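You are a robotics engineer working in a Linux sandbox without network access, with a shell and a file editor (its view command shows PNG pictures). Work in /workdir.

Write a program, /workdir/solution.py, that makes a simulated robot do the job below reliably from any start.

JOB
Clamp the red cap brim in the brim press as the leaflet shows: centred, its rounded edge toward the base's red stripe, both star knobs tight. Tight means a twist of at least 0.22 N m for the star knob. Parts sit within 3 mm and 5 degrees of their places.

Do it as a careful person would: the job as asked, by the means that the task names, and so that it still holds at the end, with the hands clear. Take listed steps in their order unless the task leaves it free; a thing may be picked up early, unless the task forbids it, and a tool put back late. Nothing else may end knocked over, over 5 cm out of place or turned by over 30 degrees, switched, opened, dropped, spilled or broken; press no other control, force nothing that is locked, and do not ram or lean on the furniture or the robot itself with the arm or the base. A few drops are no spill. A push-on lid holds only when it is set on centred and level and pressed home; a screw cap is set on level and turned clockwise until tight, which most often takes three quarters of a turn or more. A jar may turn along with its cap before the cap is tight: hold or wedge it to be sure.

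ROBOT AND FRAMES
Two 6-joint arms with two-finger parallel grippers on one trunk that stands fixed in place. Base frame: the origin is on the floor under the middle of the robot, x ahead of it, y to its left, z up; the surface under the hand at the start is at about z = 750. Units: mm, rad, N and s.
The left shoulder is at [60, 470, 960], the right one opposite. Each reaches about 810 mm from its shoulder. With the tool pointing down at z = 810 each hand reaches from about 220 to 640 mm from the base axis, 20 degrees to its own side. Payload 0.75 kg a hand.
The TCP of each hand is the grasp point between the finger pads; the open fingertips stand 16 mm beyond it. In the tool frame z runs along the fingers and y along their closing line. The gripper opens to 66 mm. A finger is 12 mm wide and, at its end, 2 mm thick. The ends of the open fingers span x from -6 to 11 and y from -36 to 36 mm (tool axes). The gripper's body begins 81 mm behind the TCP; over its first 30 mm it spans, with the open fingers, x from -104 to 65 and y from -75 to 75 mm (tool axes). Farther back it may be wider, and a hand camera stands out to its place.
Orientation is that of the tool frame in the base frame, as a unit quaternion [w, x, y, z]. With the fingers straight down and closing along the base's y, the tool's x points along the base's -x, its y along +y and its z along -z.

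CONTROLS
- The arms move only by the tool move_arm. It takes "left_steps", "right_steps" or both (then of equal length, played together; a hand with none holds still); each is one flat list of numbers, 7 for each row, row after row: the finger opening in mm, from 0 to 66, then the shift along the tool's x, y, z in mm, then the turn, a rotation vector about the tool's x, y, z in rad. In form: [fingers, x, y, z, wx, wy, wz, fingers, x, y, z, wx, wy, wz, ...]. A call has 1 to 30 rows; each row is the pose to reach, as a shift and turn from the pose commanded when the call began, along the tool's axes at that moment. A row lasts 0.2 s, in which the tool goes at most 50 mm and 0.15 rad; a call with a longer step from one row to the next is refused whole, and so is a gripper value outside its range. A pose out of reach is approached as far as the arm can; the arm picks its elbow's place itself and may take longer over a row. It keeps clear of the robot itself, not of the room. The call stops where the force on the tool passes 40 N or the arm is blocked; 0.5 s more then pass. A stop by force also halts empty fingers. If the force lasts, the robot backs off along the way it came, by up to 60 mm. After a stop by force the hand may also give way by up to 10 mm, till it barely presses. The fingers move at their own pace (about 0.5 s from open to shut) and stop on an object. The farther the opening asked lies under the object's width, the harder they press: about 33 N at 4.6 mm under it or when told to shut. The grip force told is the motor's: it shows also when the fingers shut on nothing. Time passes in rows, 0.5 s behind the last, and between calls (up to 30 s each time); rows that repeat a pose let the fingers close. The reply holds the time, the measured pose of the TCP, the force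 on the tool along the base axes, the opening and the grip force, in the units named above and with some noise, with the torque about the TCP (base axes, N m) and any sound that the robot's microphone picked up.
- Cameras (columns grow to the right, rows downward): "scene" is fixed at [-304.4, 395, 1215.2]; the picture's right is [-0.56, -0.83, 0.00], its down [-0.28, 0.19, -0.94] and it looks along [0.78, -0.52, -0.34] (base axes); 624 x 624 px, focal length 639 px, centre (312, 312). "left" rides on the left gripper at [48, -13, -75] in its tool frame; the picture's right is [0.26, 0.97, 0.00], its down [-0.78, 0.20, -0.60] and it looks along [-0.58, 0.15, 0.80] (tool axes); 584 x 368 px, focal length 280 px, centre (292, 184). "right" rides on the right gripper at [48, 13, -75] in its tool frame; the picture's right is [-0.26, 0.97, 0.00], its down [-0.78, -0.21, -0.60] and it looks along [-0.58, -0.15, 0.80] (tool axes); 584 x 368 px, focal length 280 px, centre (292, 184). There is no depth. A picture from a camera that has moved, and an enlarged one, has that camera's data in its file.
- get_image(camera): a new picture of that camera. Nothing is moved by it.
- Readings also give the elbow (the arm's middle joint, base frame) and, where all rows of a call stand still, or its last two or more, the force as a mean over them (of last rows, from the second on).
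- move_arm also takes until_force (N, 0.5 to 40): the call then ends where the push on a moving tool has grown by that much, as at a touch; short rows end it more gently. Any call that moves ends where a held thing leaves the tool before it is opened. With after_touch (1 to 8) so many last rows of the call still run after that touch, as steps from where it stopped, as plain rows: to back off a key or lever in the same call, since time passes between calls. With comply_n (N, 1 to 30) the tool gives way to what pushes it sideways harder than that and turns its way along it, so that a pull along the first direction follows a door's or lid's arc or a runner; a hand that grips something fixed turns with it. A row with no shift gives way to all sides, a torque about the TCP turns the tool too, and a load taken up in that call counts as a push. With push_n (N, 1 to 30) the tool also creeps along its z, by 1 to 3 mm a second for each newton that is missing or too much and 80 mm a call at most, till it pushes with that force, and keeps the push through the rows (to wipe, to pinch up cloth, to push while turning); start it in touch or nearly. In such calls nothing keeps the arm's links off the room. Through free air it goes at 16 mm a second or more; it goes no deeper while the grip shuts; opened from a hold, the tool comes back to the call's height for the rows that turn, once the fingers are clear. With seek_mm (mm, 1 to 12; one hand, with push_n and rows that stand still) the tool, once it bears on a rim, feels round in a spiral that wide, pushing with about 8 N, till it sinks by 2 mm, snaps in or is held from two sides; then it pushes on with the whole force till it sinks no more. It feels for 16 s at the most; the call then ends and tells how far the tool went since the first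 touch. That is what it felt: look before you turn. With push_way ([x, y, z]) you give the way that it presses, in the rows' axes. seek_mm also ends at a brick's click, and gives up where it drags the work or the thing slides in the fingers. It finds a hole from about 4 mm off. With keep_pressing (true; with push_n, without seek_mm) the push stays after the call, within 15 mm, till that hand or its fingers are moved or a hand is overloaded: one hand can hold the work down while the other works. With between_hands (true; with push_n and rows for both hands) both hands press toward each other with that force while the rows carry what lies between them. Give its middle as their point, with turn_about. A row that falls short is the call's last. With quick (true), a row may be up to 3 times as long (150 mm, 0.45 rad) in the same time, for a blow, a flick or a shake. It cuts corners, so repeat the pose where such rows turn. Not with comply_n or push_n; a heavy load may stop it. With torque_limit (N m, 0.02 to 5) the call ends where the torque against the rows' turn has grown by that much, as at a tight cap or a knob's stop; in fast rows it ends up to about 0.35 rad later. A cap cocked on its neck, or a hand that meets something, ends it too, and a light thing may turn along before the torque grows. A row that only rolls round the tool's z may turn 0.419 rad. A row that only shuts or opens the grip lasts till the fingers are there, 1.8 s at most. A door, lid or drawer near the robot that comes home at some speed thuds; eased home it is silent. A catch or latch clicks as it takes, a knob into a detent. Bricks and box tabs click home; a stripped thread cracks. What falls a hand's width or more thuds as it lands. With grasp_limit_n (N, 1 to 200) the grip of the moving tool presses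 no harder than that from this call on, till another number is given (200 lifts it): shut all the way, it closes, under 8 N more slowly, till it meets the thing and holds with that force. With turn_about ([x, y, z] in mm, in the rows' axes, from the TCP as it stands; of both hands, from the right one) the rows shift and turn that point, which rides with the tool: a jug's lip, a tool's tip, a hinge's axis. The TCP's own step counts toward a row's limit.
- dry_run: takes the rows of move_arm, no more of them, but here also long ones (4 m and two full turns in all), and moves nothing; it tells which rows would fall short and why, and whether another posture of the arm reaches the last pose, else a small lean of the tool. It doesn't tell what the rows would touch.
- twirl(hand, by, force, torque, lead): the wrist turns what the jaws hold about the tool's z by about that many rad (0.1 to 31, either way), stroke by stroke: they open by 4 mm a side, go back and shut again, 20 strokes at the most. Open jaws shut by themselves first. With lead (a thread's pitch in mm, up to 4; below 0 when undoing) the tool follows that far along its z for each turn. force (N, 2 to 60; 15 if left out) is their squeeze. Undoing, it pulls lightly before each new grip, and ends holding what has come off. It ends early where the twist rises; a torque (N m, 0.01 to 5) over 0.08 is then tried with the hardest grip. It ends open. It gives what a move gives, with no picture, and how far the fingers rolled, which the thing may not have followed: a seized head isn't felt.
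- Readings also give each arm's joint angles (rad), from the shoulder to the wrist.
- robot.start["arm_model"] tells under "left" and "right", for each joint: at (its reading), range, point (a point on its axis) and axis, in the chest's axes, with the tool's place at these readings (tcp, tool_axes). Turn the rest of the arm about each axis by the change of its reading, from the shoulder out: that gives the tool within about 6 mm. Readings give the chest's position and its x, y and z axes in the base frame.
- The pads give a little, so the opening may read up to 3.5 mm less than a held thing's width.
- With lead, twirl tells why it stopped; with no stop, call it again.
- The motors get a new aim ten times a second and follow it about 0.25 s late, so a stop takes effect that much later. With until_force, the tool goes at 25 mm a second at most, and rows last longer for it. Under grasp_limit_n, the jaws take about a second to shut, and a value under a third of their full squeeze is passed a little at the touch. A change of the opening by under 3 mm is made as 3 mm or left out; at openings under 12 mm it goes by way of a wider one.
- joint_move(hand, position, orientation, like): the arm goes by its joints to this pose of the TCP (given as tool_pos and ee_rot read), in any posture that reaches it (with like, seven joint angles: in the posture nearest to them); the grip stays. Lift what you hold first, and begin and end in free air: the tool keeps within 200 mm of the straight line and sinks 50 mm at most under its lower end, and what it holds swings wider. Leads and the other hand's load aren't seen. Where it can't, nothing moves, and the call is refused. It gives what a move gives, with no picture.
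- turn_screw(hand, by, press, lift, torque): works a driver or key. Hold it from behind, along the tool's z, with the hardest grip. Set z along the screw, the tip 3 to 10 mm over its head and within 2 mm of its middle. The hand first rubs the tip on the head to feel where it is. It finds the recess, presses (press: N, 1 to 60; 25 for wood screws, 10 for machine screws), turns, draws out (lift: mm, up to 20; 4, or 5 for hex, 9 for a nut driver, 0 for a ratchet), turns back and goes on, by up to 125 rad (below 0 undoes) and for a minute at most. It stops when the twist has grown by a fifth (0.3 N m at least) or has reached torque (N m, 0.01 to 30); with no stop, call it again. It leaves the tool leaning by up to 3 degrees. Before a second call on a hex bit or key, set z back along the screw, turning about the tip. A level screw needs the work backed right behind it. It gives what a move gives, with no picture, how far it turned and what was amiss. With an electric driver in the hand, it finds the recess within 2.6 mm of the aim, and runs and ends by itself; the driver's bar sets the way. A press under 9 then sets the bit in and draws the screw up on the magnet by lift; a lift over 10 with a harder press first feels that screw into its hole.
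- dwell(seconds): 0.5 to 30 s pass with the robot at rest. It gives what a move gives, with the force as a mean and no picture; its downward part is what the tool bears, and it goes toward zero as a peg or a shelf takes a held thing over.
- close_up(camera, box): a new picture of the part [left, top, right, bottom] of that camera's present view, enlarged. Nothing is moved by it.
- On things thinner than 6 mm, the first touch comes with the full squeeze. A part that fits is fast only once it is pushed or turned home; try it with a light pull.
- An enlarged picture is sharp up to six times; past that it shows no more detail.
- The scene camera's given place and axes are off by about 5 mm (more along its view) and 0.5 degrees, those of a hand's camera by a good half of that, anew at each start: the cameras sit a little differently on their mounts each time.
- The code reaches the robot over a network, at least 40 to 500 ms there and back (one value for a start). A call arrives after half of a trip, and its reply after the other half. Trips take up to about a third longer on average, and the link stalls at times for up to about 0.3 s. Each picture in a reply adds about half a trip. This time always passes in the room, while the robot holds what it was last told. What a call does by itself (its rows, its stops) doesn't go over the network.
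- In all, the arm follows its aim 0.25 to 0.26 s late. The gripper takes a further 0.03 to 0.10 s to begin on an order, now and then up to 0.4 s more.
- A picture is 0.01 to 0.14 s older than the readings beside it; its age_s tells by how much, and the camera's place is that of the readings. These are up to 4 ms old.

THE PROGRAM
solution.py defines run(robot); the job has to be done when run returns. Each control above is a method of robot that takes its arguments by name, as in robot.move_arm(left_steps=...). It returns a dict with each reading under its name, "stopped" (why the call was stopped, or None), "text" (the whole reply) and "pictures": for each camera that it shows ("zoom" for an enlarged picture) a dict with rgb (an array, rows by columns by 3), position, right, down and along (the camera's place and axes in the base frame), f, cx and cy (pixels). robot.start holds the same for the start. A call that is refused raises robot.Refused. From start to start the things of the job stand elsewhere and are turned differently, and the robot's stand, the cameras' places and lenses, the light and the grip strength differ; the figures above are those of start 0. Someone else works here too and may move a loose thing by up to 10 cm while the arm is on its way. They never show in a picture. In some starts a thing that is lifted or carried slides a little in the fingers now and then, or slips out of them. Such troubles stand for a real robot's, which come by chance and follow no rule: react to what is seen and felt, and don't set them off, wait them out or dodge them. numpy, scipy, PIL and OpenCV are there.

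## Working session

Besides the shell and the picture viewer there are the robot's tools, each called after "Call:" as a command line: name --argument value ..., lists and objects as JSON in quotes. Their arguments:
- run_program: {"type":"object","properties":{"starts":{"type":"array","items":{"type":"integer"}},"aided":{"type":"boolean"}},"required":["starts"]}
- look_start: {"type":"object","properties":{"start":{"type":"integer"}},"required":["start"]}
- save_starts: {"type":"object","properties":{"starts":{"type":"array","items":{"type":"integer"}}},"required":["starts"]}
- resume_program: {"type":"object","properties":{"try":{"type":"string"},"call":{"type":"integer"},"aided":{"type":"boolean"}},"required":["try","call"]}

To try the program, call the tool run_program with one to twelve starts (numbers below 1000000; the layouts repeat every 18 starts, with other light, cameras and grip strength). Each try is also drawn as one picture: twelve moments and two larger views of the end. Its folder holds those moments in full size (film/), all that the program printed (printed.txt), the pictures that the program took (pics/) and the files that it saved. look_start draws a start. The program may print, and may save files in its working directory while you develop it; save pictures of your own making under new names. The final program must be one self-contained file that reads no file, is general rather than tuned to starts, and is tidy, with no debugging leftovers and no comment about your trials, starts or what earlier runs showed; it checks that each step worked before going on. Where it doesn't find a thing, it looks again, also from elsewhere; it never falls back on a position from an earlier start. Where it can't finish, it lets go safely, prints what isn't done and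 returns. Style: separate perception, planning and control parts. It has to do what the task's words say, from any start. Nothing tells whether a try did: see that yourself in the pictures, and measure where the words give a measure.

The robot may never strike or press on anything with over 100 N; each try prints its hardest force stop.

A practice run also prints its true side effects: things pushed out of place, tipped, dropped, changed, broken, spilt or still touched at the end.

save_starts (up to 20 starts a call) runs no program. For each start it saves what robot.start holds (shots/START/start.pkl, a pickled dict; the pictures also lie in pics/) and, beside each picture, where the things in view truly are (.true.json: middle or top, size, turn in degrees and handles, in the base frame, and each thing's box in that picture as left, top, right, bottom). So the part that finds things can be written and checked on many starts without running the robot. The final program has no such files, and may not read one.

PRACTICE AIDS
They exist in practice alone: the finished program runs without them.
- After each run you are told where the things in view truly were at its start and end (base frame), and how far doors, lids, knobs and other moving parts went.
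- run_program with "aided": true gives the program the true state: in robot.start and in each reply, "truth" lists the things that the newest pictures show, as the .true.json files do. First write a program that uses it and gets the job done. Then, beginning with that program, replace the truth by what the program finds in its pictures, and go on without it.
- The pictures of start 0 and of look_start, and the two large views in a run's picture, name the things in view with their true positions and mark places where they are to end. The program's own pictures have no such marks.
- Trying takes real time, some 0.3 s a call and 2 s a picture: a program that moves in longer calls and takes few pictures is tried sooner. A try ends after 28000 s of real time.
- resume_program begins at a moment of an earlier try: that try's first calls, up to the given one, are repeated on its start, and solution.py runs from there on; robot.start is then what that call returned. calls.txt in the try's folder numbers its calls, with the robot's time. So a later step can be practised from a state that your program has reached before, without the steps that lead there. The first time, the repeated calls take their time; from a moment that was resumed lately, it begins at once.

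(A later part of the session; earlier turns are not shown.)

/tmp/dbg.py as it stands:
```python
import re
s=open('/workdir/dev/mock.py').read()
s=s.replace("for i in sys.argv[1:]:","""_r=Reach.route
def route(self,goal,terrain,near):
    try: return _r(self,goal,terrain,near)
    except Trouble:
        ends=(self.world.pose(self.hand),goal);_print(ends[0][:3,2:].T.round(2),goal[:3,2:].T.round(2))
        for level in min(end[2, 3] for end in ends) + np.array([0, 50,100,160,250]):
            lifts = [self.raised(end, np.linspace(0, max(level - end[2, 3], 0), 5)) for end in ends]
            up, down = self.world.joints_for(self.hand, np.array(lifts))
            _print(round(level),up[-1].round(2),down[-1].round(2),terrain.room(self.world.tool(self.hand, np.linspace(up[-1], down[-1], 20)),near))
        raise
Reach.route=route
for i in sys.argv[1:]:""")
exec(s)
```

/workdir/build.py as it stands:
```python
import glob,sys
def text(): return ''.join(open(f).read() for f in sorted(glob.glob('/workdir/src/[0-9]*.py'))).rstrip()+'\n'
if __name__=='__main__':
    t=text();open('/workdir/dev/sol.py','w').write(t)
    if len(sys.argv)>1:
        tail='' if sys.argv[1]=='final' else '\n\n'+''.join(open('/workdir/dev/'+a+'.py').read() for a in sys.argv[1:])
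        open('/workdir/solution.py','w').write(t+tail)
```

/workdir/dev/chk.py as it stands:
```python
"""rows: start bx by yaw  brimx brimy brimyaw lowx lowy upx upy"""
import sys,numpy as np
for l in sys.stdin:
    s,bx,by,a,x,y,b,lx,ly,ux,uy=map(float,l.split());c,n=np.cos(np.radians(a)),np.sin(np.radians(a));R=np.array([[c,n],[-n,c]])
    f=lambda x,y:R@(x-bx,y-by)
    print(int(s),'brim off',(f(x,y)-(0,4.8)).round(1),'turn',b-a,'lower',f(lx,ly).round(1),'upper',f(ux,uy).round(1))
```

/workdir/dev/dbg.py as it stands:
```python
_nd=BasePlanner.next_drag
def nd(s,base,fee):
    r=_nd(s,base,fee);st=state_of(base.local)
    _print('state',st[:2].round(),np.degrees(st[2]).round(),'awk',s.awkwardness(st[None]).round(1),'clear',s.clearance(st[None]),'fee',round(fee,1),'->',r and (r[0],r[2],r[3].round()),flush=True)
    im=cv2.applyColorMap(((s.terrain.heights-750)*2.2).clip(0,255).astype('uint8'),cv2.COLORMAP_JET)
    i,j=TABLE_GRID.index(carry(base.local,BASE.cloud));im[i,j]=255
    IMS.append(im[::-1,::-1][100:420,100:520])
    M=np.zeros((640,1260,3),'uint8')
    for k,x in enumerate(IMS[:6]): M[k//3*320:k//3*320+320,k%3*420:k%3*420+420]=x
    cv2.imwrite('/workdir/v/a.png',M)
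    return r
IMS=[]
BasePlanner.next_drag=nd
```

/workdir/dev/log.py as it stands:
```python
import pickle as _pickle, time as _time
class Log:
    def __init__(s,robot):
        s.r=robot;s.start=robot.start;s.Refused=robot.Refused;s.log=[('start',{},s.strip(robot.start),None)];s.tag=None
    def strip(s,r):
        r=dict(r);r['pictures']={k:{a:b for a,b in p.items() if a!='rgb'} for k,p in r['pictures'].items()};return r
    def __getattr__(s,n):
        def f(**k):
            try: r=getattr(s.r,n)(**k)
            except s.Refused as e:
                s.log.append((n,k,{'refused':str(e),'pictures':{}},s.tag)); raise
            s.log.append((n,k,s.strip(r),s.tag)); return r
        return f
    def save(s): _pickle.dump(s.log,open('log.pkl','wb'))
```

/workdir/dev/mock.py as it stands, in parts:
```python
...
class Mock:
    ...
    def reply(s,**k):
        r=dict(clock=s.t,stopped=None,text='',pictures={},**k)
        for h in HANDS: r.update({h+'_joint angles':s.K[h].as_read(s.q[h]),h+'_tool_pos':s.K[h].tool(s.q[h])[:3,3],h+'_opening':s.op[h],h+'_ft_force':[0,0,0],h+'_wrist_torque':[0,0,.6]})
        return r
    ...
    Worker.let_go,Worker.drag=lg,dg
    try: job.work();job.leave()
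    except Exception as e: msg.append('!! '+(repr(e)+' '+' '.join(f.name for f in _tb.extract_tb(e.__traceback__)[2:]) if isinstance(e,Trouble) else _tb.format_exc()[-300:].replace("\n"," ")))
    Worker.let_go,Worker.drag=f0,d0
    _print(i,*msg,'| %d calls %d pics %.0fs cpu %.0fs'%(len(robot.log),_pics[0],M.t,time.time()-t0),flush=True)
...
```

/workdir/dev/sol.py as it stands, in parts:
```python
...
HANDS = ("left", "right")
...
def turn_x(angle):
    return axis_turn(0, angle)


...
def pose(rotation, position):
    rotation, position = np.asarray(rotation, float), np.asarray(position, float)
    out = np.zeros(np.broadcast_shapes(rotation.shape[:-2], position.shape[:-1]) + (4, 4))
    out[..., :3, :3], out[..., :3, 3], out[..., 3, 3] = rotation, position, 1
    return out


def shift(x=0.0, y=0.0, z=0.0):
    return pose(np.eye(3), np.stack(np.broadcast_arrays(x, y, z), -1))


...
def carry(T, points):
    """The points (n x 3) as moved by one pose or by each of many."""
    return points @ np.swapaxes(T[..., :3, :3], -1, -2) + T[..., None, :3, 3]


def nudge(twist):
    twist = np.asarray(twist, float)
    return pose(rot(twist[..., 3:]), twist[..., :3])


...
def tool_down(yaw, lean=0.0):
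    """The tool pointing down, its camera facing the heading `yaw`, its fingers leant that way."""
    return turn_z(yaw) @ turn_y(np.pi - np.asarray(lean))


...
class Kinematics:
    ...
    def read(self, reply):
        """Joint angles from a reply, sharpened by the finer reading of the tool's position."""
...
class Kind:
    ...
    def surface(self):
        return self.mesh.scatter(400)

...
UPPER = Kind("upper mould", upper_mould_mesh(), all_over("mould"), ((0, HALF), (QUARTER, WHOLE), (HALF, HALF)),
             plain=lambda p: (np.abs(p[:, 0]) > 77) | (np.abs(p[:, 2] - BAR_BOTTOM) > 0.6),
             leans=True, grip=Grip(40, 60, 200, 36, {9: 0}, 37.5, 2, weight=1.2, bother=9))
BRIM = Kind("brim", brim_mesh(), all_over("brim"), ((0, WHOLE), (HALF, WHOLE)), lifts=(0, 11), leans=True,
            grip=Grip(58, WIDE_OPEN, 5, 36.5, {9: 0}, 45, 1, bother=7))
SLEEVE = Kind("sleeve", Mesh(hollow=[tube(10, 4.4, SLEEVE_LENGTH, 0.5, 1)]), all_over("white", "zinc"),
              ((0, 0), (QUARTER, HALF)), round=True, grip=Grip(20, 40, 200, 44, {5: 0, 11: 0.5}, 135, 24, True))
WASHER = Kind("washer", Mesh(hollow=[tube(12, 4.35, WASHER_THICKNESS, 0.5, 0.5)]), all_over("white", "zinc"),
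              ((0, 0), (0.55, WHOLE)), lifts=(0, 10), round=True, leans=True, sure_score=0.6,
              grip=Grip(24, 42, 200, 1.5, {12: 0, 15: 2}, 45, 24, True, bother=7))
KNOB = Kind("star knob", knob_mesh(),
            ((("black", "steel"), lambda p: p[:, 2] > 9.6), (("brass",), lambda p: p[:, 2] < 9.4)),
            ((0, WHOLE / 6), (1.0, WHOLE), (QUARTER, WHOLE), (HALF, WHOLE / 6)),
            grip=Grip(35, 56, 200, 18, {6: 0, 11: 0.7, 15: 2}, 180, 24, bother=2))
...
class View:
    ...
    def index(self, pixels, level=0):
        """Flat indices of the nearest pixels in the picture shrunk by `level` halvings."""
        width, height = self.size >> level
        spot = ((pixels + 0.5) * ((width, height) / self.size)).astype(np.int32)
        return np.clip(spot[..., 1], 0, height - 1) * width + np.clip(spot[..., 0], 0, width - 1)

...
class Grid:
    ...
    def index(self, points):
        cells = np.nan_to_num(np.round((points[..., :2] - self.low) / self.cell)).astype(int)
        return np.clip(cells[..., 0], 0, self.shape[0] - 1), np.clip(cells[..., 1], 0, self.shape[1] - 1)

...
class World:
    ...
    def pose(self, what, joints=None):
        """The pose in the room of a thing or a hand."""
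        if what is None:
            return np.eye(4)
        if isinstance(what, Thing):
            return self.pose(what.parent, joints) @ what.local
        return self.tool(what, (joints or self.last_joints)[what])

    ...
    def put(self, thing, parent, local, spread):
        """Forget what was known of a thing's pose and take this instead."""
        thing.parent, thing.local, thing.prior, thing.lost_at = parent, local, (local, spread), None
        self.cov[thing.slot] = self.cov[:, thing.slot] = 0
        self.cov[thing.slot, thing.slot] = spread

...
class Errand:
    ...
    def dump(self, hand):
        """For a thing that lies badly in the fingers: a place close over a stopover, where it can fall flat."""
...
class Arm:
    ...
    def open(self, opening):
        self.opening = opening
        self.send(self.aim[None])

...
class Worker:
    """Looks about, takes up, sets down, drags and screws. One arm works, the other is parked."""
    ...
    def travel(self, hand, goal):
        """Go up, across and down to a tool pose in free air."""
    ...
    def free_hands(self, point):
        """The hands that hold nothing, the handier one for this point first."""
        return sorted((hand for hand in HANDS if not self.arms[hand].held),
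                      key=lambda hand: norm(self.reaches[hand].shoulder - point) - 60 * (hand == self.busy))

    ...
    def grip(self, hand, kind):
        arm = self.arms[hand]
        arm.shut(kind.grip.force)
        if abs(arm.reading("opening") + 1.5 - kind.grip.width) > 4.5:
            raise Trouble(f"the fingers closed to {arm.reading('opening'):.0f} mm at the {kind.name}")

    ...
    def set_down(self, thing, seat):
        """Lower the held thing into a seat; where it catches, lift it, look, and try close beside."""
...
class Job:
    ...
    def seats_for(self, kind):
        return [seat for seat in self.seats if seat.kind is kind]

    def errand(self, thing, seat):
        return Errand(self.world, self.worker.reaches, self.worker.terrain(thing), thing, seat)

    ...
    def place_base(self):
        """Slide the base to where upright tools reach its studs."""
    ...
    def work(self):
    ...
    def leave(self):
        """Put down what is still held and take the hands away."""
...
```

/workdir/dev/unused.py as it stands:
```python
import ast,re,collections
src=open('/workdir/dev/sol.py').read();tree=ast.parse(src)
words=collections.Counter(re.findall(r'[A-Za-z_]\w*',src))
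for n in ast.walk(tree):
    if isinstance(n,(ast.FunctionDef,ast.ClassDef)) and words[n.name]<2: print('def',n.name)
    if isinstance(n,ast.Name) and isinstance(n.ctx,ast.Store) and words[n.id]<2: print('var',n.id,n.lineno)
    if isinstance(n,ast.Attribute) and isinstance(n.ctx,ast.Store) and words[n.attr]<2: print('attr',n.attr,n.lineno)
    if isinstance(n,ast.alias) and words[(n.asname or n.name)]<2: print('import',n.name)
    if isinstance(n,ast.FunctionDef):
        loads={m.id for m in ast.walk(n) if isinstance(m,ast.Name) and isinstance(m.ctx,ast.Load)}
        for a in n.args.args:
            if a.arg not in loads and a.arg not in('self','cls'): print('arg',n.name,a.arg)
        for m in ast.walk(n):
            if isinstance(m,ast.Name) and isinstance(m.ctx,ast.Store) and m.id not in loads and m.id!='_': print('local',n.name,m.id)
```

```bash
cd /workdir; python - <<'E'
s=open('dev/mock.py').read()
a=s.index("    try: job.work();job.leave()")
b=s.index("    Worker.let_go,Worker.drag=f0,d0")
s=s[:a]+'''    job.place_base()
    rng=np.random.default_rng(1)
    for kind in (WASHER,KNOB,SLEEVE,BRIM,UPPER):
        seat=job.seats_for(kind)[0];t=seat.thing;was=t.local.copy()
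        for ang in (0.8,1.3,1.57):
            hand=job.worker.free_hands(W.pose(t)[:3,3])[0]
            try:
                job.worker.travel(hand,shift(380,200 if hand=='left' else -200,950)@tool_down(0))
                T=shift(z=10)@nudge(np.array([0,0,0,0,ang,0.]))@turn_x(np.pi)@shift(z=-kind.grip.station)
                W.put(t,hand,T,np.eye(6)*1e-3);M.op[hand]=kind.grip.width-1.5;job.worker.arms[hand].opening=0;job.worker.link.reply=M.reply()
                p=job.errand(t,seat).dump(HANDS.index(hand))
                job.worker.set_down(t,p);lo=carry(W.pose(t),kind.surface[0])[:,2].min();f0(job.worker,t,p)
                msg.append('%s%.1f:z%.0f,up%.2f'%(kind.name[:3],ang,lo,W.pose(t)[2,2]))
            except Exception as e: msg.append('!!'+kind.name+repr(e)[:80]+('' if isinstance(e,Trouble) else _tb.format_exc()[-300:]))
            W.put(t,None,was,np.eye(6)*1e-3)
'''+s[b:]
open('dev/t_dump.py','w').write(s)
E
cd dev; OMP_NUM_THREADS=1 timeout 500 python t_dump.py 8 10 3 2>&1 | grep -v "twist rose" | cut -c1-1200
```

```text
8 Dr Dr Dr was0.8:z757,up0.96 was1.3:z752,up0.70 was1.6:z752,up0.48 sta0.8:z752,up0.96 sta1.3:z752,up0.70 sta1.6:z750,up0.48 sle0.8:z751,up0.96 sle1.3:z751,up0.70 sle1.6:z751,up0.48 bri0.8:z752,up0.96 bri1.3:z752,up0.70 bri1.6:z752,up0.48 !!upper mouldTrouble('the upper mould cannot be set down as it is held') !!upper mouldTrouble('the upper mould cannot be set down as it is held') !!upper mouldTrouble('the upper mould cannot be set down as it is held') | 89 calls 30 pics 188s cpu 23s
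10 Dl Dl Dl was0.8:z761,up0.85 was1.3:z760,up0.70 was1.6:z760,up-0.48 sta0.8:z752,up0.96 sta1.3:z752,up0.70 sta1.6:z759,up-0.48 sle0.8:z751,up0.96 sle1.3:z751,up0.70 sle1.6:z751,up0.48 bri0.8:z752,up0.85 bri1.3:z752,up0.70 bri1.6:z752,up-0.48 !!upper mouldTrouble('the upper mould cannot be set down as it is held') !!upper mouldTrouble('the upper mould cannot be set down as it is held') !!upper mouldTrouble('the upper mould cannot be set down as it is held') | 90 calls 30 pics 193s cpu 16s
3 Dl Dl was0.8:z757,up0.96 was1.3:z752,up0.70 was1.6:z760,up-0.48 sta0.8:z752,up0.96 sta1.3:z752,up0.70 sta1.6:z759,up-0.48 sle0.8:z751,up0.96 sle1.3:z751,up0.70 sle1.6:z751,up0.48 bri0.8:z752,up0.96 bri1.3:z752,up0.70 bri1.6:z752,up0.48 !!upper mouldTrouble('the upper mould cannot be set down as it is held') !!upper mouldTrouble('the upper mould cannot be set down as it is held') !!upper mouldTrouble('the upper mould cannot be set down as it is held') | 83 calls 28 pics 171s cpu 14s
```

```bash
cd /workdir; rm -rf src_bak_ctx12; cp -r src src_bak_ctx12; python build.py final; cp solution.py final_v2.py; wc -l solution.py; python dev/unused.py; awk 'length>120' solution.py | wc -l; grep -n "open(\|pickle\|truth\|import " solution.py | grep -v "arm.open\|\.open(\|def open"; python -c "import ast;ast.parse(open('solution.py').read())"
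```

```text
2847 solution.py
def run
0
13:import itertools
14:from contextlib import suppress
15:from dataclasses import dataclass, field, replace
16:from functools import cached_property
18:import cv2
19:import numpy as np
20:from scipy import ndimage
21:from scipy.spatial.transform import Rotation
```

Call:
run_program --starts '[262,273,274,275,276,278,279,282,283,284]'

```text
start 262: the program ran to its end; ended at 1020 s after 520 calls; force stops 0; side effects: none; picture: runs/035_start262/film.png
truly, at the start (base frame, mm): press base middle [447.0, 76.0, 796.0], turned 152.0 degrees; lower mould middle [384.0, 285.0, 783.0], turned 45.0 degrees; cap brim middle [530.0, 312.0, 788.0], turned -96.0 degrees; upper mould middle [446.0, -223.0, 780.0], turned 4.0 degrees; stop sleeve middle [379.0, -107.0, 785.0], turned -73.0 degrees; washer middle [419.0, -104.0, 769.0], turned -86.0 degrees; stop sleeve middle [615.0, -96.0, 760.0], turned 94.0 degrees; washer middle [422.0, -159.0, 769.0], turned -86.0 degrees; star knob middle [316.0, -107.0, 771.0], turned 16.0 degrees; star knob middle [342.0, -164.0, 771.0], turned -86.0 degrees; clamp board middle [443.0, -163.0, 761.0], turned -86.0 degrees; brim board middle [470.0, 319.0, 777.0], turned -96.0 degrees; cap brush middle [559.0, -378.0, 766.0], turned -62.0 degrees
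truly, at the end (base frame, mm): press base middle [401.0, 76.0, 796.0], turned -138.0 degrees; lower mould middle [401.0, 75.0, 789.0], turned 42.0 degrees; cap brim middle [404.0, 71.0, 798.0], turned -138.0 degrees; upper mould middle [401.0, 75.0, 810.0], turned 42.0 degrees; stop sleeve middle [318.0, 1.0, 791.0], turned -44.0 degrees; washer middle [318.0, 1.0, 833.0], turned -40.0 degrees; stop sleeve middle [485.0, 150.0, 791.0], turned -21.0 degrees; washer middle [484.0, 151.0, 833.0], turned 39.0 degrees; star knob middle [318.0, 1.0, 847.0], turned 9.0 degrees; star knob middle [484.0, 150.0, 847.0], turned -15.0 degrees; brim board middle [470.0, 319.0, 777.0], turned -96.0 degrees; cap brush middle [559.0, -378.0, 766.0], turned -62.0 degrees; lint roller roll middle [572.0, -557.0, 776.0], turned to 0.0 degrees (shut 0.0, open 360.0); baseball cap middle [644.0, 554.0, 824.0], its own corners [[515.0, 634.0, 788.0], [515.0, 491.0, 777.0], [723.0, 480.0, 810.0], [720.0, 616.0, 832.0]], 71% lying open
truly, parts that move: lint roller roll turns from 0 (shut) to 360 (open) degrees: 0 at the start, 0 to 0 on the way, 0 at the end
The brim is clamped.

start 273: the program ran to its end; ended at 1314 s after 612 calls; force stops 0; side effects: none; picture: runs/035_start273/film.png
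truly, at the start (base frame, mm): press base middle [473.0, 55.0, 796.0], turned 180.0 degrees; lower mould middle [364.0, 341.0, 783.0], turned -132.0 degrees; cap brim middle [529.0, 365.0, 788.0], turned -85.0 degrees; upper mould middle [426.0, -176.0, 780.0], turned 4.0 degrees; stop sleeve middle [518.0, -91.0, 785.0], turned -66.0 degrees; washer middle [397.0, -57.0, 769.0], turned -86.0 degrees; stop sleeve middle [448.0, -83.0, 785.0], turned -64.0 degrees; washer middle [401.0, -112.0, 769.0], turned -86.0 degrees; star knob middle [585.0, -58.0, 765.0], turned 6.0 degrees; star knob middle [315.0, -47.0, 771.0], turned -87.0 degrees; clamp board middle [421.0, -116.0, 761.0], turned -86.0 degrees; brim board middle [470.0, 360.0, 777.0], turned -85.0 degrees; cap brush middle [559.0, -328.0, 766.0], turned -62.0 degrees
truly, at the end (base frame, mm): press base middle [396.0, 91.0, 796.0], turned -149.0 degrees; lower mould middle [397.0, 91.0, 789.0], turned -149.0 degrees; cap brim middle [398.0, 88.0, 798.0], turned -149.0 degrees; upper mould middle [397.0, 91.0, 810.0], turned -149.0 degrees; stop sleeve middle [301.0, 33.0, 791.0], turned -21.0 degrees; washer middle [300.0, 33.0, 833.0], turned -66.0 degrees; stop sleeve middle [492.0, 149.0, 791.0], turned -93.0 degrees; washer middle [492.0, 148.0, 833.0], turned -50.0 degrees; star knob middle [492.0, 149.0, 847.0], turned 171.0 degrees; star knob middle [300.0, 34.0, 847.0], turned -69.0 degrees; brim board middle [470.0, 360.0, 777.0], turned -85.0 degrees; lint roller roll middle [572.0, -507.0, 776.0], turned to 0.0 degrees (shut 0.0, open 360.0); box lid middle [613.0, 608.0, 850.0], turned -88.0 degrees; cap brush middle [559.0, -328.0, 766.0], turned -62.0 degrees; lint roller middle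 [565.0, -558.0, 776.0], turned 82.0 degrees
truly, parts that move: lint roller roll turns from 0 (shut) to 360 (open) degrees: 0 at the start, 0 to 0 on the way, 0 at the end
Trouble: the washer has shifted in the fingers.
Trouble: the star knob is not where it should be.
Trouble: the star knob is not where it should be.
Trouble: the star knob is not where it should be.
The brim is clamped.

start 274: the program ran to its end; ended at 1077 s after 484 calls; force stops 0; side effects: none; picture: runs/035_start274/film.png
truly, at the start (base frame, mm): press base middle [349.0, 113.0, 796.0], turned -112.0 degrees; lower mould middle [259.0, 390.0, 783.0], turned -146.0 degrees; cap brim middle [430.0, 365.0, 788.0], turned -90.0 degrees; upper mould middle [365.0, -195.0, 780.0], turned 0.0 degrees; stop sleeve middle [295.0, -132.0, 785.0], turned 46.0 degrees; washer middle [345.0, -75.0, 769.0], turned -90.0 degrees; stop sleeve middle [521.0, -36.0, 777.0], turned -56.0 degrees; washer middle [345.0, -130.0, 769.0], turned -90.0 degrees; star knob middle [430.0, -95.0, 771.0], turned -176.0 degrees; star knob middle [209.0, -117.0, 763.0], turned 72.0 degrees; clamp board middle [365.0, -135.0, 761.0], turned -90.0 degrees; cap brush middle [459.0, -328.0, 766.0], turned -62.0 degrees; brim board middle [370.0, 365.0, 777.0], turned -90.0 degrees; brim press leaflet middle [699.0, 157.0, 883.0], turned -90.0 degrees
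truly, at the end (base frame, mm): press base middle [347.0, 113.0, 796.0], turned -111.0 degrees; lower mould middle [347.0, 113.0, 789.0], turned 69.0 degrees; cap brim middle [351.0, 111.0, 798.0], turned -111.0 degrees; upper mould middle [346.0, 114.0, 810.0], turned 69.0 degrees; stop sleeve middle [306.0, 8.0, 791.0], turned 44.0 degrees; washer middle [387.0, 217.0, 833.0], turned 130.0 degrees; stop sleeve middle [386.0, 218.0, 791.0], turned -102.0 degrees; washer middle [307.0, 8.0, 833.0], turned -66.0 degrees; star knob middle [307.0, 8.0, 847.0], turned 179.0 degrees; star knob middle [386.0, 217.0, 847.0], turned 45.0 degrees; brim board middle [370.0, 365.0, 777.0], turned -90.0 degrees; box lid middle [513.0, 608.0, 850.0], turned -88.0 degrees; lint roller roll middle [472.0, -507.0, 776.0], turned to 0.0 degrees (shut 0.0, open 360.0); cap brush middle [459.0, -328.0, 766.0], turned -62.0 degrees; lint roller middle [465.0, -558.0, 776.0], turned 82.0 degrees; baseball cap middle [544.0, 604.0, 824.0], its own corners [[415.0, 684.0, 788.0], [415.0, 541.0, 777.0], [623.0, 530.0, 810.0], [620.0, 666.0, 832.0]], 71% lying open
truly, parts that move: lint roller roll turns from 0 (shut) to 360 (open) degrees: 0 at the start, 0 to 0 on the way, 0 at the end; spray bottle trigger turns from 0 (shut) to 20 (open) degrees: -0 at the start, -0 to -0 on the way, -0 at the end
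Trouble: the fingers came to rest 8 mm from their place at the star knob.
The brim is clamped.

start 275: the program ran to its end; ended at 1072 s after 564 calls; force stops 0; side effects: none; picture: runs/035_start275/film.png
truly, at the start (base frame, mm): press base middle [401.0, 8.0, 796.0], turned -150.0 degrees; lower mould middle [337.0, 296.0, 783.0], turned -19.0 degrees; cap brim middle [464.0, 246.0, 788.0], turned -101.0 degrees; upper mould middle [395.0, -280.0, 780.0], turned 4.0 degrees; stop sleeve middle [421.0, -194.0, 785.0], turned -128.0 degrees; washer middle [367.0, -162.0, 769.0], turned -86.0 degrees; stop sleeve middle [312.0, -239.0, 785.0], turned 11.0 degrees; washer middle [371.0, -217.0, 769.0], turned -86.0 degrees; star knob middle [282.0, -155.0, 771.0], turned 85.0 degrees; star knob middle [519.0, -170.0, 771.0], turned 154.0 degrees; brim board middle [405.0, 257.0, 777.0], turned -101.0 degrees; clamp board middle [391.0, -220.0, 761.0], turned -86.0 degrees; cap brush middle [509.0, -428.0, 766.0], turned -62.0 degrees; brim press leaflet middle [716.0, 133.0, 883.0], turned -106.0 degrees
truly, at the end (base frame, mm): press base middle [337.0, -15.0, 796.0], turned 147.0 degrees; lower mould middle [337.0, -15.0, 789.0], turned -33.0 degrees; cap brim middle [334.0, -17.0, 798.0], turned 147.0 degrees; upper mould middle [338.0, -14.0, 810.0], turned 147.0 degrees; stop sleeve middle [244.0, 46.0, 791.0], turned -75.0 degrees; washer middle [243.0, 46.0, 833.0], turned -89.0 degrees; stop sleeve middle [432.0, -75.0, 791.0], turned 12.0 degrees; washer middle [431.0, -75.0, 833.0], turned -75.0 degrees; star knob middle [243.0, 46.0, 847.0], turned 78.0 degrees; star knob middle [431.0, -76.0, 847.0], turned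 161.0 degrees; box lid middle [563.0, 508.0, 850.0], turned -88.0 degrees; baseball cap middle [594.0, 504.0, 824.0], its own corners [[465.0, 584.0, 788.0], [465.0, 441.0, 777.0], [673.0, 430.0, 810.0], [670.0, 566.0, 832.0]], 71% lying open; cap brush middle [509.0, -428.0, 766.0], turned -62.0 degrees; baseball cap middle [572.0, 514.0, 799.0], its own corners [[423.0, 580.0, 765.0], [433.0, 430.0, 763.0], [643.0, 438.0, 765.0], [700.0, 607.0, 812.0]], 68% lying open; brim board middle [405.0, 257.0, 777.0], turned -101.0 degrees; storage box middle [563.0, 508.0, 800.0], turned -88.0 degrees
truly, parts that move: lint roller roll turns from 0 (shut) to 360 (open) degrees: 0 at the start, 0 to 0 on the way, 0 at the end
The brim is clamped.

start 276: the program ran to its end; ended at 1223 s after 554 calls; force stops 0; side effects: none; picture: runs/035_start276/film.png
truly, at the start (base frame, mm): press base middle [373.0, -7.0, 796.0], turned 158.0 degrees; lower mould middle [279.0, 306.0, 781.0], turned -88.0 degrees; cap brim middle [454.0, 201.0, 788.0], turned -86.0 degrees; upper mould middle [439.0, -332.0, 780.0], turned 7.0 degrees; stop sleeve middle [564.0, -227.0, 785.0], turned 70.0 degrees; washer middle [404.0, -216.0, 769.0], turned -83.0 degrees; stop sleeve middle [484.0, -219.0, 785.0], turned 97.0 degrees; washer middle [411.0, -270.0, 769.0], turned -83.0 degrees; star knob middle [304.0, -189.0, 765.0], turned -113.0 degrees; star knob middle [300.0, -286.0, 771.0], turned -140.0 degrees; brim board middle [395.0, 196.0, 777.0], turned -86.0 degrees; clamp board middle [431.0, -273.0, 761.0], turned -83.0 degrees
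truly, at the end (base frame, mm): press base middle [361.0, -50.0, 796.0], turned 144.0 degrees; lower mould middle [361.0, -51.0, 789.0], turned 144.0 degrees; cap brim middle [359.0, -54.0, 798.0], turned 144.0 degrees; upper mould middle [361.0, -51.0, 810.0], turned -36.0 degrees; stop sleeve middle [452.0, -116.0, 791.0], turned 8.0 degrees; washer middle [270.0, 14.0, 833.0], turned 6.0 degrees; stop sleeve middle [270.0, 14.0, 791.0], turned 169.0 degrees; washer middle [451.0, -116.0, 833.0], turned -86.0 degrees; star knob middle [452.0, -115.0, 847.0], turned -75.0 degrees; star knob middle [270.0, 15.0, 847.0], turned -107.0 degrees; box lid middle [563.0, 458.0, 850.0], turned -88.0 degrees; baseball cap middle [594.0, 454.0, 824.0], its own corners [[465.0, 534.0, 788.0], [465.0, 391.0, 777.0], [673.0, 380.0, 810.0], [670.0, 516.0, 832.0]], 71% lying open; baseball cap middle [572.0, 464.0, 799.0], its own corners [[423.0, 530.0, 765.0], [433.0, 380.0, 763.0], [643.0, 388.0, 765.0], [700.0, 557.0, 812.0]], 68% lying open; baseball cap middle [569.0, 464.0, 796.0], its own corners [[433.0, 536.0, 756.0], [439.0, 382.0, 756.0], [647.0, 403.0, 764.0], [648.0, 538.0, 766.0]], 70% lying open; cap brush middle [509.0, -478.0, 766.0], turned -62.0 degrees; storage box middle [563.0, 458.0, 800.0], turned -88.0 degrees
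truly, parts that move: lint roller roll turns from 0 (shut) to 360 (open) degrees: 0 at the start, 0 to 0 on the way, 0 at the end
The brim is clamped.

start 278: the program ran to its end; ended at 1122 s after 557 calls; force stops 0; side effects: none; picture: runs/035_start278/film.png
truly, at the start (base frame, mm): press base middle [494.0, -26.0, 796.0], turned -165.0 degrees; lower mould middle [340.0, 217.0, 783.0], turned -44.0 degrees; cap brim middle [520.0, 207.0, 788.0], turned -88.0 degrees; upper mould middle [471.0, -334.0, 780.0], turned -4.0 degrees; stop sleeve middle [596.0, -155.0, 760.0], turned 178.0 degrees; washer middle [459.0, -213.0, 769.0], turned -94.0 degrees; stop sleeve middle [307.0, -199.0, 777.0], turned 9.0 degrees; washer middle [455.0, -268.0, 769.0], turned -94.0 degrees; star knob middle [379.0, -208.0, 771.0], turned -94.0 degrees; star knob middle [676.0, -285.0, 763.0], turned 13.0 degrees; brim board middle [460.0, 205.0, 777.0], turned -88.0 degrees; clamp board middle [475.0, -274.0, 761.0], turned -94.0 degrees
truly, at the end (base frame, mm): press base middle [404.0, -52.0, 796.0], turned 144.0 degrees; lower mould middle [404.0, -52.0, 789.0], turned -36.0 degrees; cap brim middle [401.0, -56.0, 798.0], turned 144.0 degrees; upper mould middle [404.0, -51.0, 810.0], turned -37.0 degrees; stop sleeve middle [495.0, -119.0, 791.0], turned -12.0 degrees; washer middle [494.0, -118.0, 833.0], turned -76.0 degrees; stop sleeve middle [314.0, 15.0, 791.0], turned 31.0 degrees; washer middle [314.0, 15.0, 833.0], turned -57.0 degrees; star knob middle [314.0, 15.0, 847.0], turned -76.0 degrees; star knob middle [495.0, -118.0, 847.0], turned -1.0 degrees; clamp board middle [474.0, -274.0, 761.0], turned -94.0 degrees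; cap brush middle [559.0, -478.0, 766.0], turned -62.0 degrees
truly, parts that move: lint roller roll turns from 0 (shut) to 360 (open) degrees: 0 at the start, 0 to 0 on the way, 0 at the end; spray bottle trigger turns from 0 (shut) to 20 (open) degrees: -0 at the start, -0 to -0 on the way, -0 at the end
Trouble: the right arm was stopped: stopped in row 6 (right hand): the held thing left the tool; the commanded pose is now the measured one.
Trouble: the star knob is not where it should be.
Trouble: the star knob is not where it should be.
The brim is clamped.

start 279: the program ran to its end; ended at 885 s after 476 calls; force stops 0; side effects: none; picture: runs/035_start279/film.png
truly, at the start (base frame, mm): press base middle [442.0, 23.0, 796.0], turned -76.0 degrees; lower mould middle [246.0, 216.0, 783.0], turned 93.0 degrees; cap brim middle [408.0, 269.0, 788.0], turned -94.0 degrees; upper mould middle [432.0, -296.0, 776.0], turned 178.0 degrees; stop sleeve middle [523.0, -172.0, 777.0], turned 38.0 degrees; washer middle [333.0, -169.0, 769.0], turned -92.0 degrees; stop sleeve middle [227.0, -166.0, 785.0], turned -6.0 degrees; washer middle [330.0, -224.0, 769.0], turned -92.0 degrees; star knob middle [402.0, -177.0, 771.0], turned -171.0 degrees; star knob middle [217.0, -223.0, 771.0], turned 132.0 degrees; brim board middle [348.0, 273.0, 777.0], turned -94.0 degrees; clamp board middle [350.0, -230.0, 761.0], turned -92.0 degrees; brim press leaflet middle [704.0, 8.0, 883.0], turned -101.0 degrees
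truly, at the end (base frame, mm): press base middle [350.0, -24.0, 796.0], turned -33.0 degrees; lower mould middle [350.0, -24.0, 789.0], turned -33.0 degrees; cap brim middle [352.0, -20.0, 798.0], turned -33.0 degrees; upper mould middle [349.0, -24.0, 810.0], turned 147.0 degrees; stop sleeve middle [256.0, 37.0, 791.0], turned 82.0 degrees; washer middle [256.0, 36.0, 833.0], turned 9.0 degrees; stop sleeve middle [444.0, -85.0, 791.0], turned 21.0 degrees; washer middle [444.0, -85.0, 833.0], turned -115.0 degrees; star knob middle [444.0, -85.0, 847.0], turned -162.0 degrees; star knob middle [256.0, 36.0, 847.0], turned -169.0 degrees; box lid middle [513.0, 508.0, 850.0], turned -88.0 degrees; baseball cap middle [544.0, 505.0, 824.0], its own corners [[415.0, 584.0, 788.0], [415.0, 441.0, 777.0], [623.0, 430.0, 810.0], [620.0, 566.0, 832.0]], 71% lying open; baseball cap middle [522.0, 514.0, 799.0], its own corners [[373.0, 580.0, 765.0], [383.0, 430.0, 763.0], [593.0, 438.0, 765.0], [650.0, 607.0, 812.0]], 68% lying open; cap brush middle [459.0, -428.0, 766.0], turned -62.0 degrees; storage box middle [513.0, 508.0, 800.0], turned -88.0 degrees; brim board middle [348.0, 273.0, 777.0], turned -94.0 degrees
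truly, parts that move: lint roller roll turns from 0 (shut) to 360 (open) degrees: 0 at the start, 0 to 0 on the way, 0 at the end
Trouble: the washer has shifted in the fingers.
The brim is clamped.

start 282: the program ran to its end; ended at 1005 s after 489 calls; force stops 0; side effects: none; picture: runs/035_start282/film.png
truly, at the start (base frame, mm): press base middle [386.0, 123.0, 796.0], turned -169.0 degrees; lower mould middle [292.0, 339.0, 783.0], turned 61.0 degrees; cap brim middle [486.0, 315.0, 788.0], turned -91.0 degrees; upper mould middle [415.0, -245.0, 780.0], turned 0.0 degrees; stop sleeve middle [445.0, -133.0, 785.0], turned 157.0 degrees; washer middle [395.0, -125.0, 769.0], turned -90.0 degrees; stop sleeve middle [574.0, -182.0, 777.0], turned -124.0 degrees; washer middle [395.0, -180.0, 769.0], turned -90.0 degrees; star knob middle [541.0, -126.0, 771.0], turned 68.0 degrees; star knob middle [343.0, -87.0, 763.0], turned -48.0 degrees; clamp board middle [415.0, -185.0, 761.0], turned -90.0 degrees; brim board middle [426.0, 316.0, 777.0], turned -91.0 degrees; cap brush middle [509.0, -378.0, 766.0], turned -62.0 degrees; brim press leaflet middle [720.0, 95.0, 883.0], turned -97.0 degrees
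truly, at the end (base frame, mm): press base middle [353.0, 26.0, 796.0], turned -160.0 degrees; lower mould middle [353.0, 26.0, 789.0], turned -160.0 degrees; cap brim middle [354.0, 21.0, 798.0], turned -160.0 degrees; upper mould middle [354.0, 26.0, 810.0], turned 20.0 degrees; stop sleeve middle [248.0, -11.0, 791.0], turned -169.0 degrees; washer middle [247.0, -11.0, 833.0], turned -69.0 degrees; stop sleeve middle [458.0, 64.0, 791.0], turned -133.0 degrees; washer middle [459.0, 64.0, 833.0], turned 50.0 degrees; star knob middle [459.0, 64.0, 847.0], turned 54.0 degrees; star knob middle [248.0, -11.0, 847.0], turned 103.0 degrees; box lid middle [563.0, 558.0, 850.0], turned -88.0 degrees; brim board middle [426.0, 316.0, 777.0], turned -91.0 degrees; cap brush middle [509.0, -378.0, 766.0], turned -62.0 degrees; baseball cap middle [594.0, 554.0, 824.0], its own corners [[465.0, 634.0, 788.0], [465.0, 491.0, 777.0], [673.0, 480.0, 810.0], [670.0, 616.0, 832.0]], 71% lying open; lint roller roll middle [522.0, -557.0, 776.0], turned to 0.0 degrees (shut 0.0, open 360.0); baseball cap middle [572.0, 564.0, 799.0], its own corners [[423.0, 630.0, 765.0], [433.0, 480.0, 763.0], [643.0, 488.0, 765.0], [700.0, 657.0, 812.0]], 68% lying open
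truly, parts that move: lint roller roll turns from 0 (shut) to 360 (open) degrees: 0 at the start, 0 to 0 on the way, 0 at the end
The brim is clamped.

start 283: the program ran to its end; ended at 1012 s after 440 calls; force stops 0; side effects: none; picture: runs/035_start283/film.png
truly, at the start (base frame, mm): press base middle [390.0, 2.0, 796.0], turned 164.0 degrees; lower mould middle [308.0, 183.0, 783.0], turned 19.0 degrees; cap brim middle [452.0, 229.0, 788.0], turned -80.0 degrees; upper mould middle [396.0, -280.0, 780.0], turned 4.0 degrees; stop sleeve middle [571.0, -287.0, 777.0], turned 63.0 degrees; washer middle [368.0, -162.0, 769.0], turned -86.0 degrees; stop sleeve middle [257.0, -180.0, 785.0], turned 60.0 degrees; washer middle [372.0, -216.0, 769.0], turned -86.0 degrees; star knob middle [419.0, -148.0, 771.0], turned 82.0 degrees; star knob middle [478.0, -205.0, 772.0], turned 70.0 degrees; clamp board middle [392.0, -220.0, 761.0], turned -86.0 degrees; brim board middle [393.0, 219.0, 777.0], turned -80.0 degrees; cap brush middle [509.0, -428.0, 766.0], turned -62.0 degrees; brim press leaflet middle [733.0, 97.0, 883.0], turned -78.0 degrees
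truly, at the end (base frame, mm): press base middle [343.0, -27.0, 796.0], turned 149.0 degrees; lower mould middle [343.0, -27.0, 789.0], turned -31.0 degrees; cap brim middle [339.0, -32.0, 798.0], turned 149.0 degrees; upper mould middle [344.0, -26.0, 810.0], turned -31.0 degrees; stop sleeve middle [439.0, -84.0, 791.0], turned 146.0 degrees; washer middle [439.0, -84.0, 833.0], turned -57.0 degrees; stop sleeve middle [247.0, 32.0, 791.0], turned 118.0 degrees; washer middle [247.0, 31.0, 833.0], turned -12.0 degrees; star knob middle [439.0, -84.0, 847.0], turned 67.0 degrees; star knob middle [247.0, 31.0, 847.0], turned 123.0 degrees; box lid middle [563.0, 508.0, 850.0], turned -88.0 degrees; baseball cap middle [594.0, 504.0, 824.0], its own corners [[465.0, 584.0, 788.0], [465.0, 441.0, 777.0], [673.0, 430.0, 810.0], [670.0, 566.0, 832.0]], 71% lying open; baseball cap middle [572.0, 514.0, 799.0], its own corners [[423.0, 580.0, 765.0], [433.0, 430.0, 763.0], [643.0, 438.0, 765.0], [700.0, 607.0, 812.0]], 68% lying open; cap brush middle [509.0, -428.0, 766.0], turned -62.0 degrees; baseball cap middle [569.0, 514.0, 796.0], its own corners [[433.0, 586.0, 756.0], [439.0, 432.0, 756.0], [647.0, 453.0, 764.0], [648.0, 588.0, 766.0]], 70% lying open; storage box middle [563.0, 508.0, 800.0], turned -88.0 degrees
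truly, parts that move: lint roller roll turns from 0 (shut) to 360 (open) degrees: 0 at the start, 0 to 0 on the way, 0 at the end
The brim is clamped.

start 284: the program ran to its end; ended at 1203 s after 515 calls; force stops 0; side effects: none; picture: runs/035_start284/film.png
truly, at the start (base frame, mm): press base middle [432.0, 11.0, 796.0], turned -152.0 degrees; lower mould middle [356.0, 231.0, 783.0], turned -3.0 degrees; cap brim middle [508.0, 221.0, 788.0], turned -95.0 degrees; upper mould middle [465.0, -295.0, 780.0], turned 0.0 degrees; stop sleeve middle [500.0, -231.0, 785.0], turned -72.0 degrees; washer middle [445.0, -175.0, 769.0], turned -90.0 degrees; stop sleeve middle [599.0, -157.0, 785.0], turned -32.0 degrees; washer middle [445.0, -230.0, 769.0], turned -90.0 degrees; star knob middle [339.0, -120.0, 768.0], turned 2.0 degrees; star knob middle [309.0, -226.0, 763.0], turned -160.0 degrees; brim board middle [448.0, 226.0, 777.0], turned -95.0 degrees; clamp board middle [465.0, -235.0, 761.0], turned -90.0 degrees
truly, at the end (base frame, mm): press base middle [309.0, -38.0, 795.0], turned 165.0 degrees; lower mould middle [309.0, -39.0, 788.0], turned -15.0 degrees; cap brim middle [308.0, -44.0, 796.0], turned 165.0 degrees; upper mould middle [310.0, -39.0, 808.0], turned -15.0 degrees; washer middle [200.0, -10.0, 830.0], turned 3.0 degrees; stop sleeve middle [417.0, -67.0, 791.0], turned -23.0 degrees; washer middle [417.0, -67.0, 833.0], turned -120.0 degrees; star knob middle [417.0, -67.0, 848.0], turned -27.0 degrees; star knob middle [201.0, -10.0, 845.0], turned -99.0 degrees; box lid middle [613.0, 508.0, 850.0], turned -88.0 degrees; baseball cap middle [644.0, 504.0, 824.0], its own corners [[515.0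, 584.0, 788.0], [515.0, 441.0, 777.0], [723.0, 430.0, 810.0], [720.0, 566.0, 832.0]], 71% lying open; cap brush middle [559.0, -428.0, 766.0], turned -62.0 degrees; baseball cap middle [622.0, 514.0, 799.0], its own corners [[473.0, 580.0, 765.0], [483.0, 430.0, 763.0], [693.0, 438.0, 765.0], [750.0, 607.0, 812.0]], 68% lying open; baseball cap middle [619.0, 514.0, 796.0], its own corners [[483.0, 586.0, 756.0], [489.0, 432.0, 756.0], [697.0, 453.0, 764.0], [698.0, 588.0, 766.0]], 70% lying open; brim board middle [448.0, 227.0, 777.0], turned -95.0 degrees; clamp board middle [465.0, -235.0, 761.0], turned -90.0 degrees
truly, parts that move: lint roller roll turns from 0 (shut) to 360 (open) degrees: 0 at the start, 0 to 0 on the way, 0 at the end
The brim is clamped.
```

```bash
cd /workdir; python dev/chk.py <<'E'
262 401 76 -138 404 71 -138 401 75 401 75
273 396 91 -149 398 88 -149 397 91 397 91
274 347 113 -111 351 111 -111 347 113 346 114
275 337 -15 147 334 -17 147 337 -15 338 -14
276 361 -50 144 359 -54 144 361 -51 361 -51
278 404 -52 144 401 -56 144 404 -52 404 -51
279 350 -24 -33 352 -20 -33 350 -24 349 -24
282 353 26 -160 354 21 -160 353 26 354 26
283 343 -27 149 339 -32 149 343 -27 344 -26
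284 309 -38 165 308 -44 165 309 -39 310 -39
E
ls runs/035_start284 runs/035_start284/film
```

```text
262 brim off [1.1 0.9] turn 0.0 lower [0.7 0.7] upper [0.7 0.7]
273 brim off [-0.2 -1.2] turn 0.0 lower [-0.9  0.5] upper [-0.9  0.5]
274 brim off [ 0.4 -0.3] turn 0.0 lower [0. 0.] upper [-0.6 -1.3]
275 brim off [ 1.4 -1.5] turn 0.0 lower [0. 0.] upper [-0.3 -1.4]
276 brim off [-0.7 -0.4] turn 0.0 lower [-0.6  0.8] upper [-0.6  0.8]
278 brim off [0.1 0.2] turn 0.0 lower [0. 0.] upper [ 0.6 -0.8]
279 brim off [-0.5 -0.4] turn 0.0 lower [0. 0.] upper [-0.8 -0.5]
282 brim off [0.8 0.2] turn 0.0 lower [0. 0.] upper [-0.9  0.3]
283 brim off [0.9 1.5] turn 0.0 lower [0. 0.] upper [-0.3 -1.4]
284 brim off [-0.6  1.3] turn 0.0 lower [-0.3  1. ] upper [-1.2  0.7]
runs/035_start284:
calls.txt
film
film.png
pics
printed.txt
solution.py

runs/035_start284/film:
00_0s.png
01_33s.png
02_87s.png
03_149s.png
04_224s.png
05_281s.png
06_392s.png
07_484s.png
08_665s.png
09_821s.png
10_1081s.png
11_1203s.png
```

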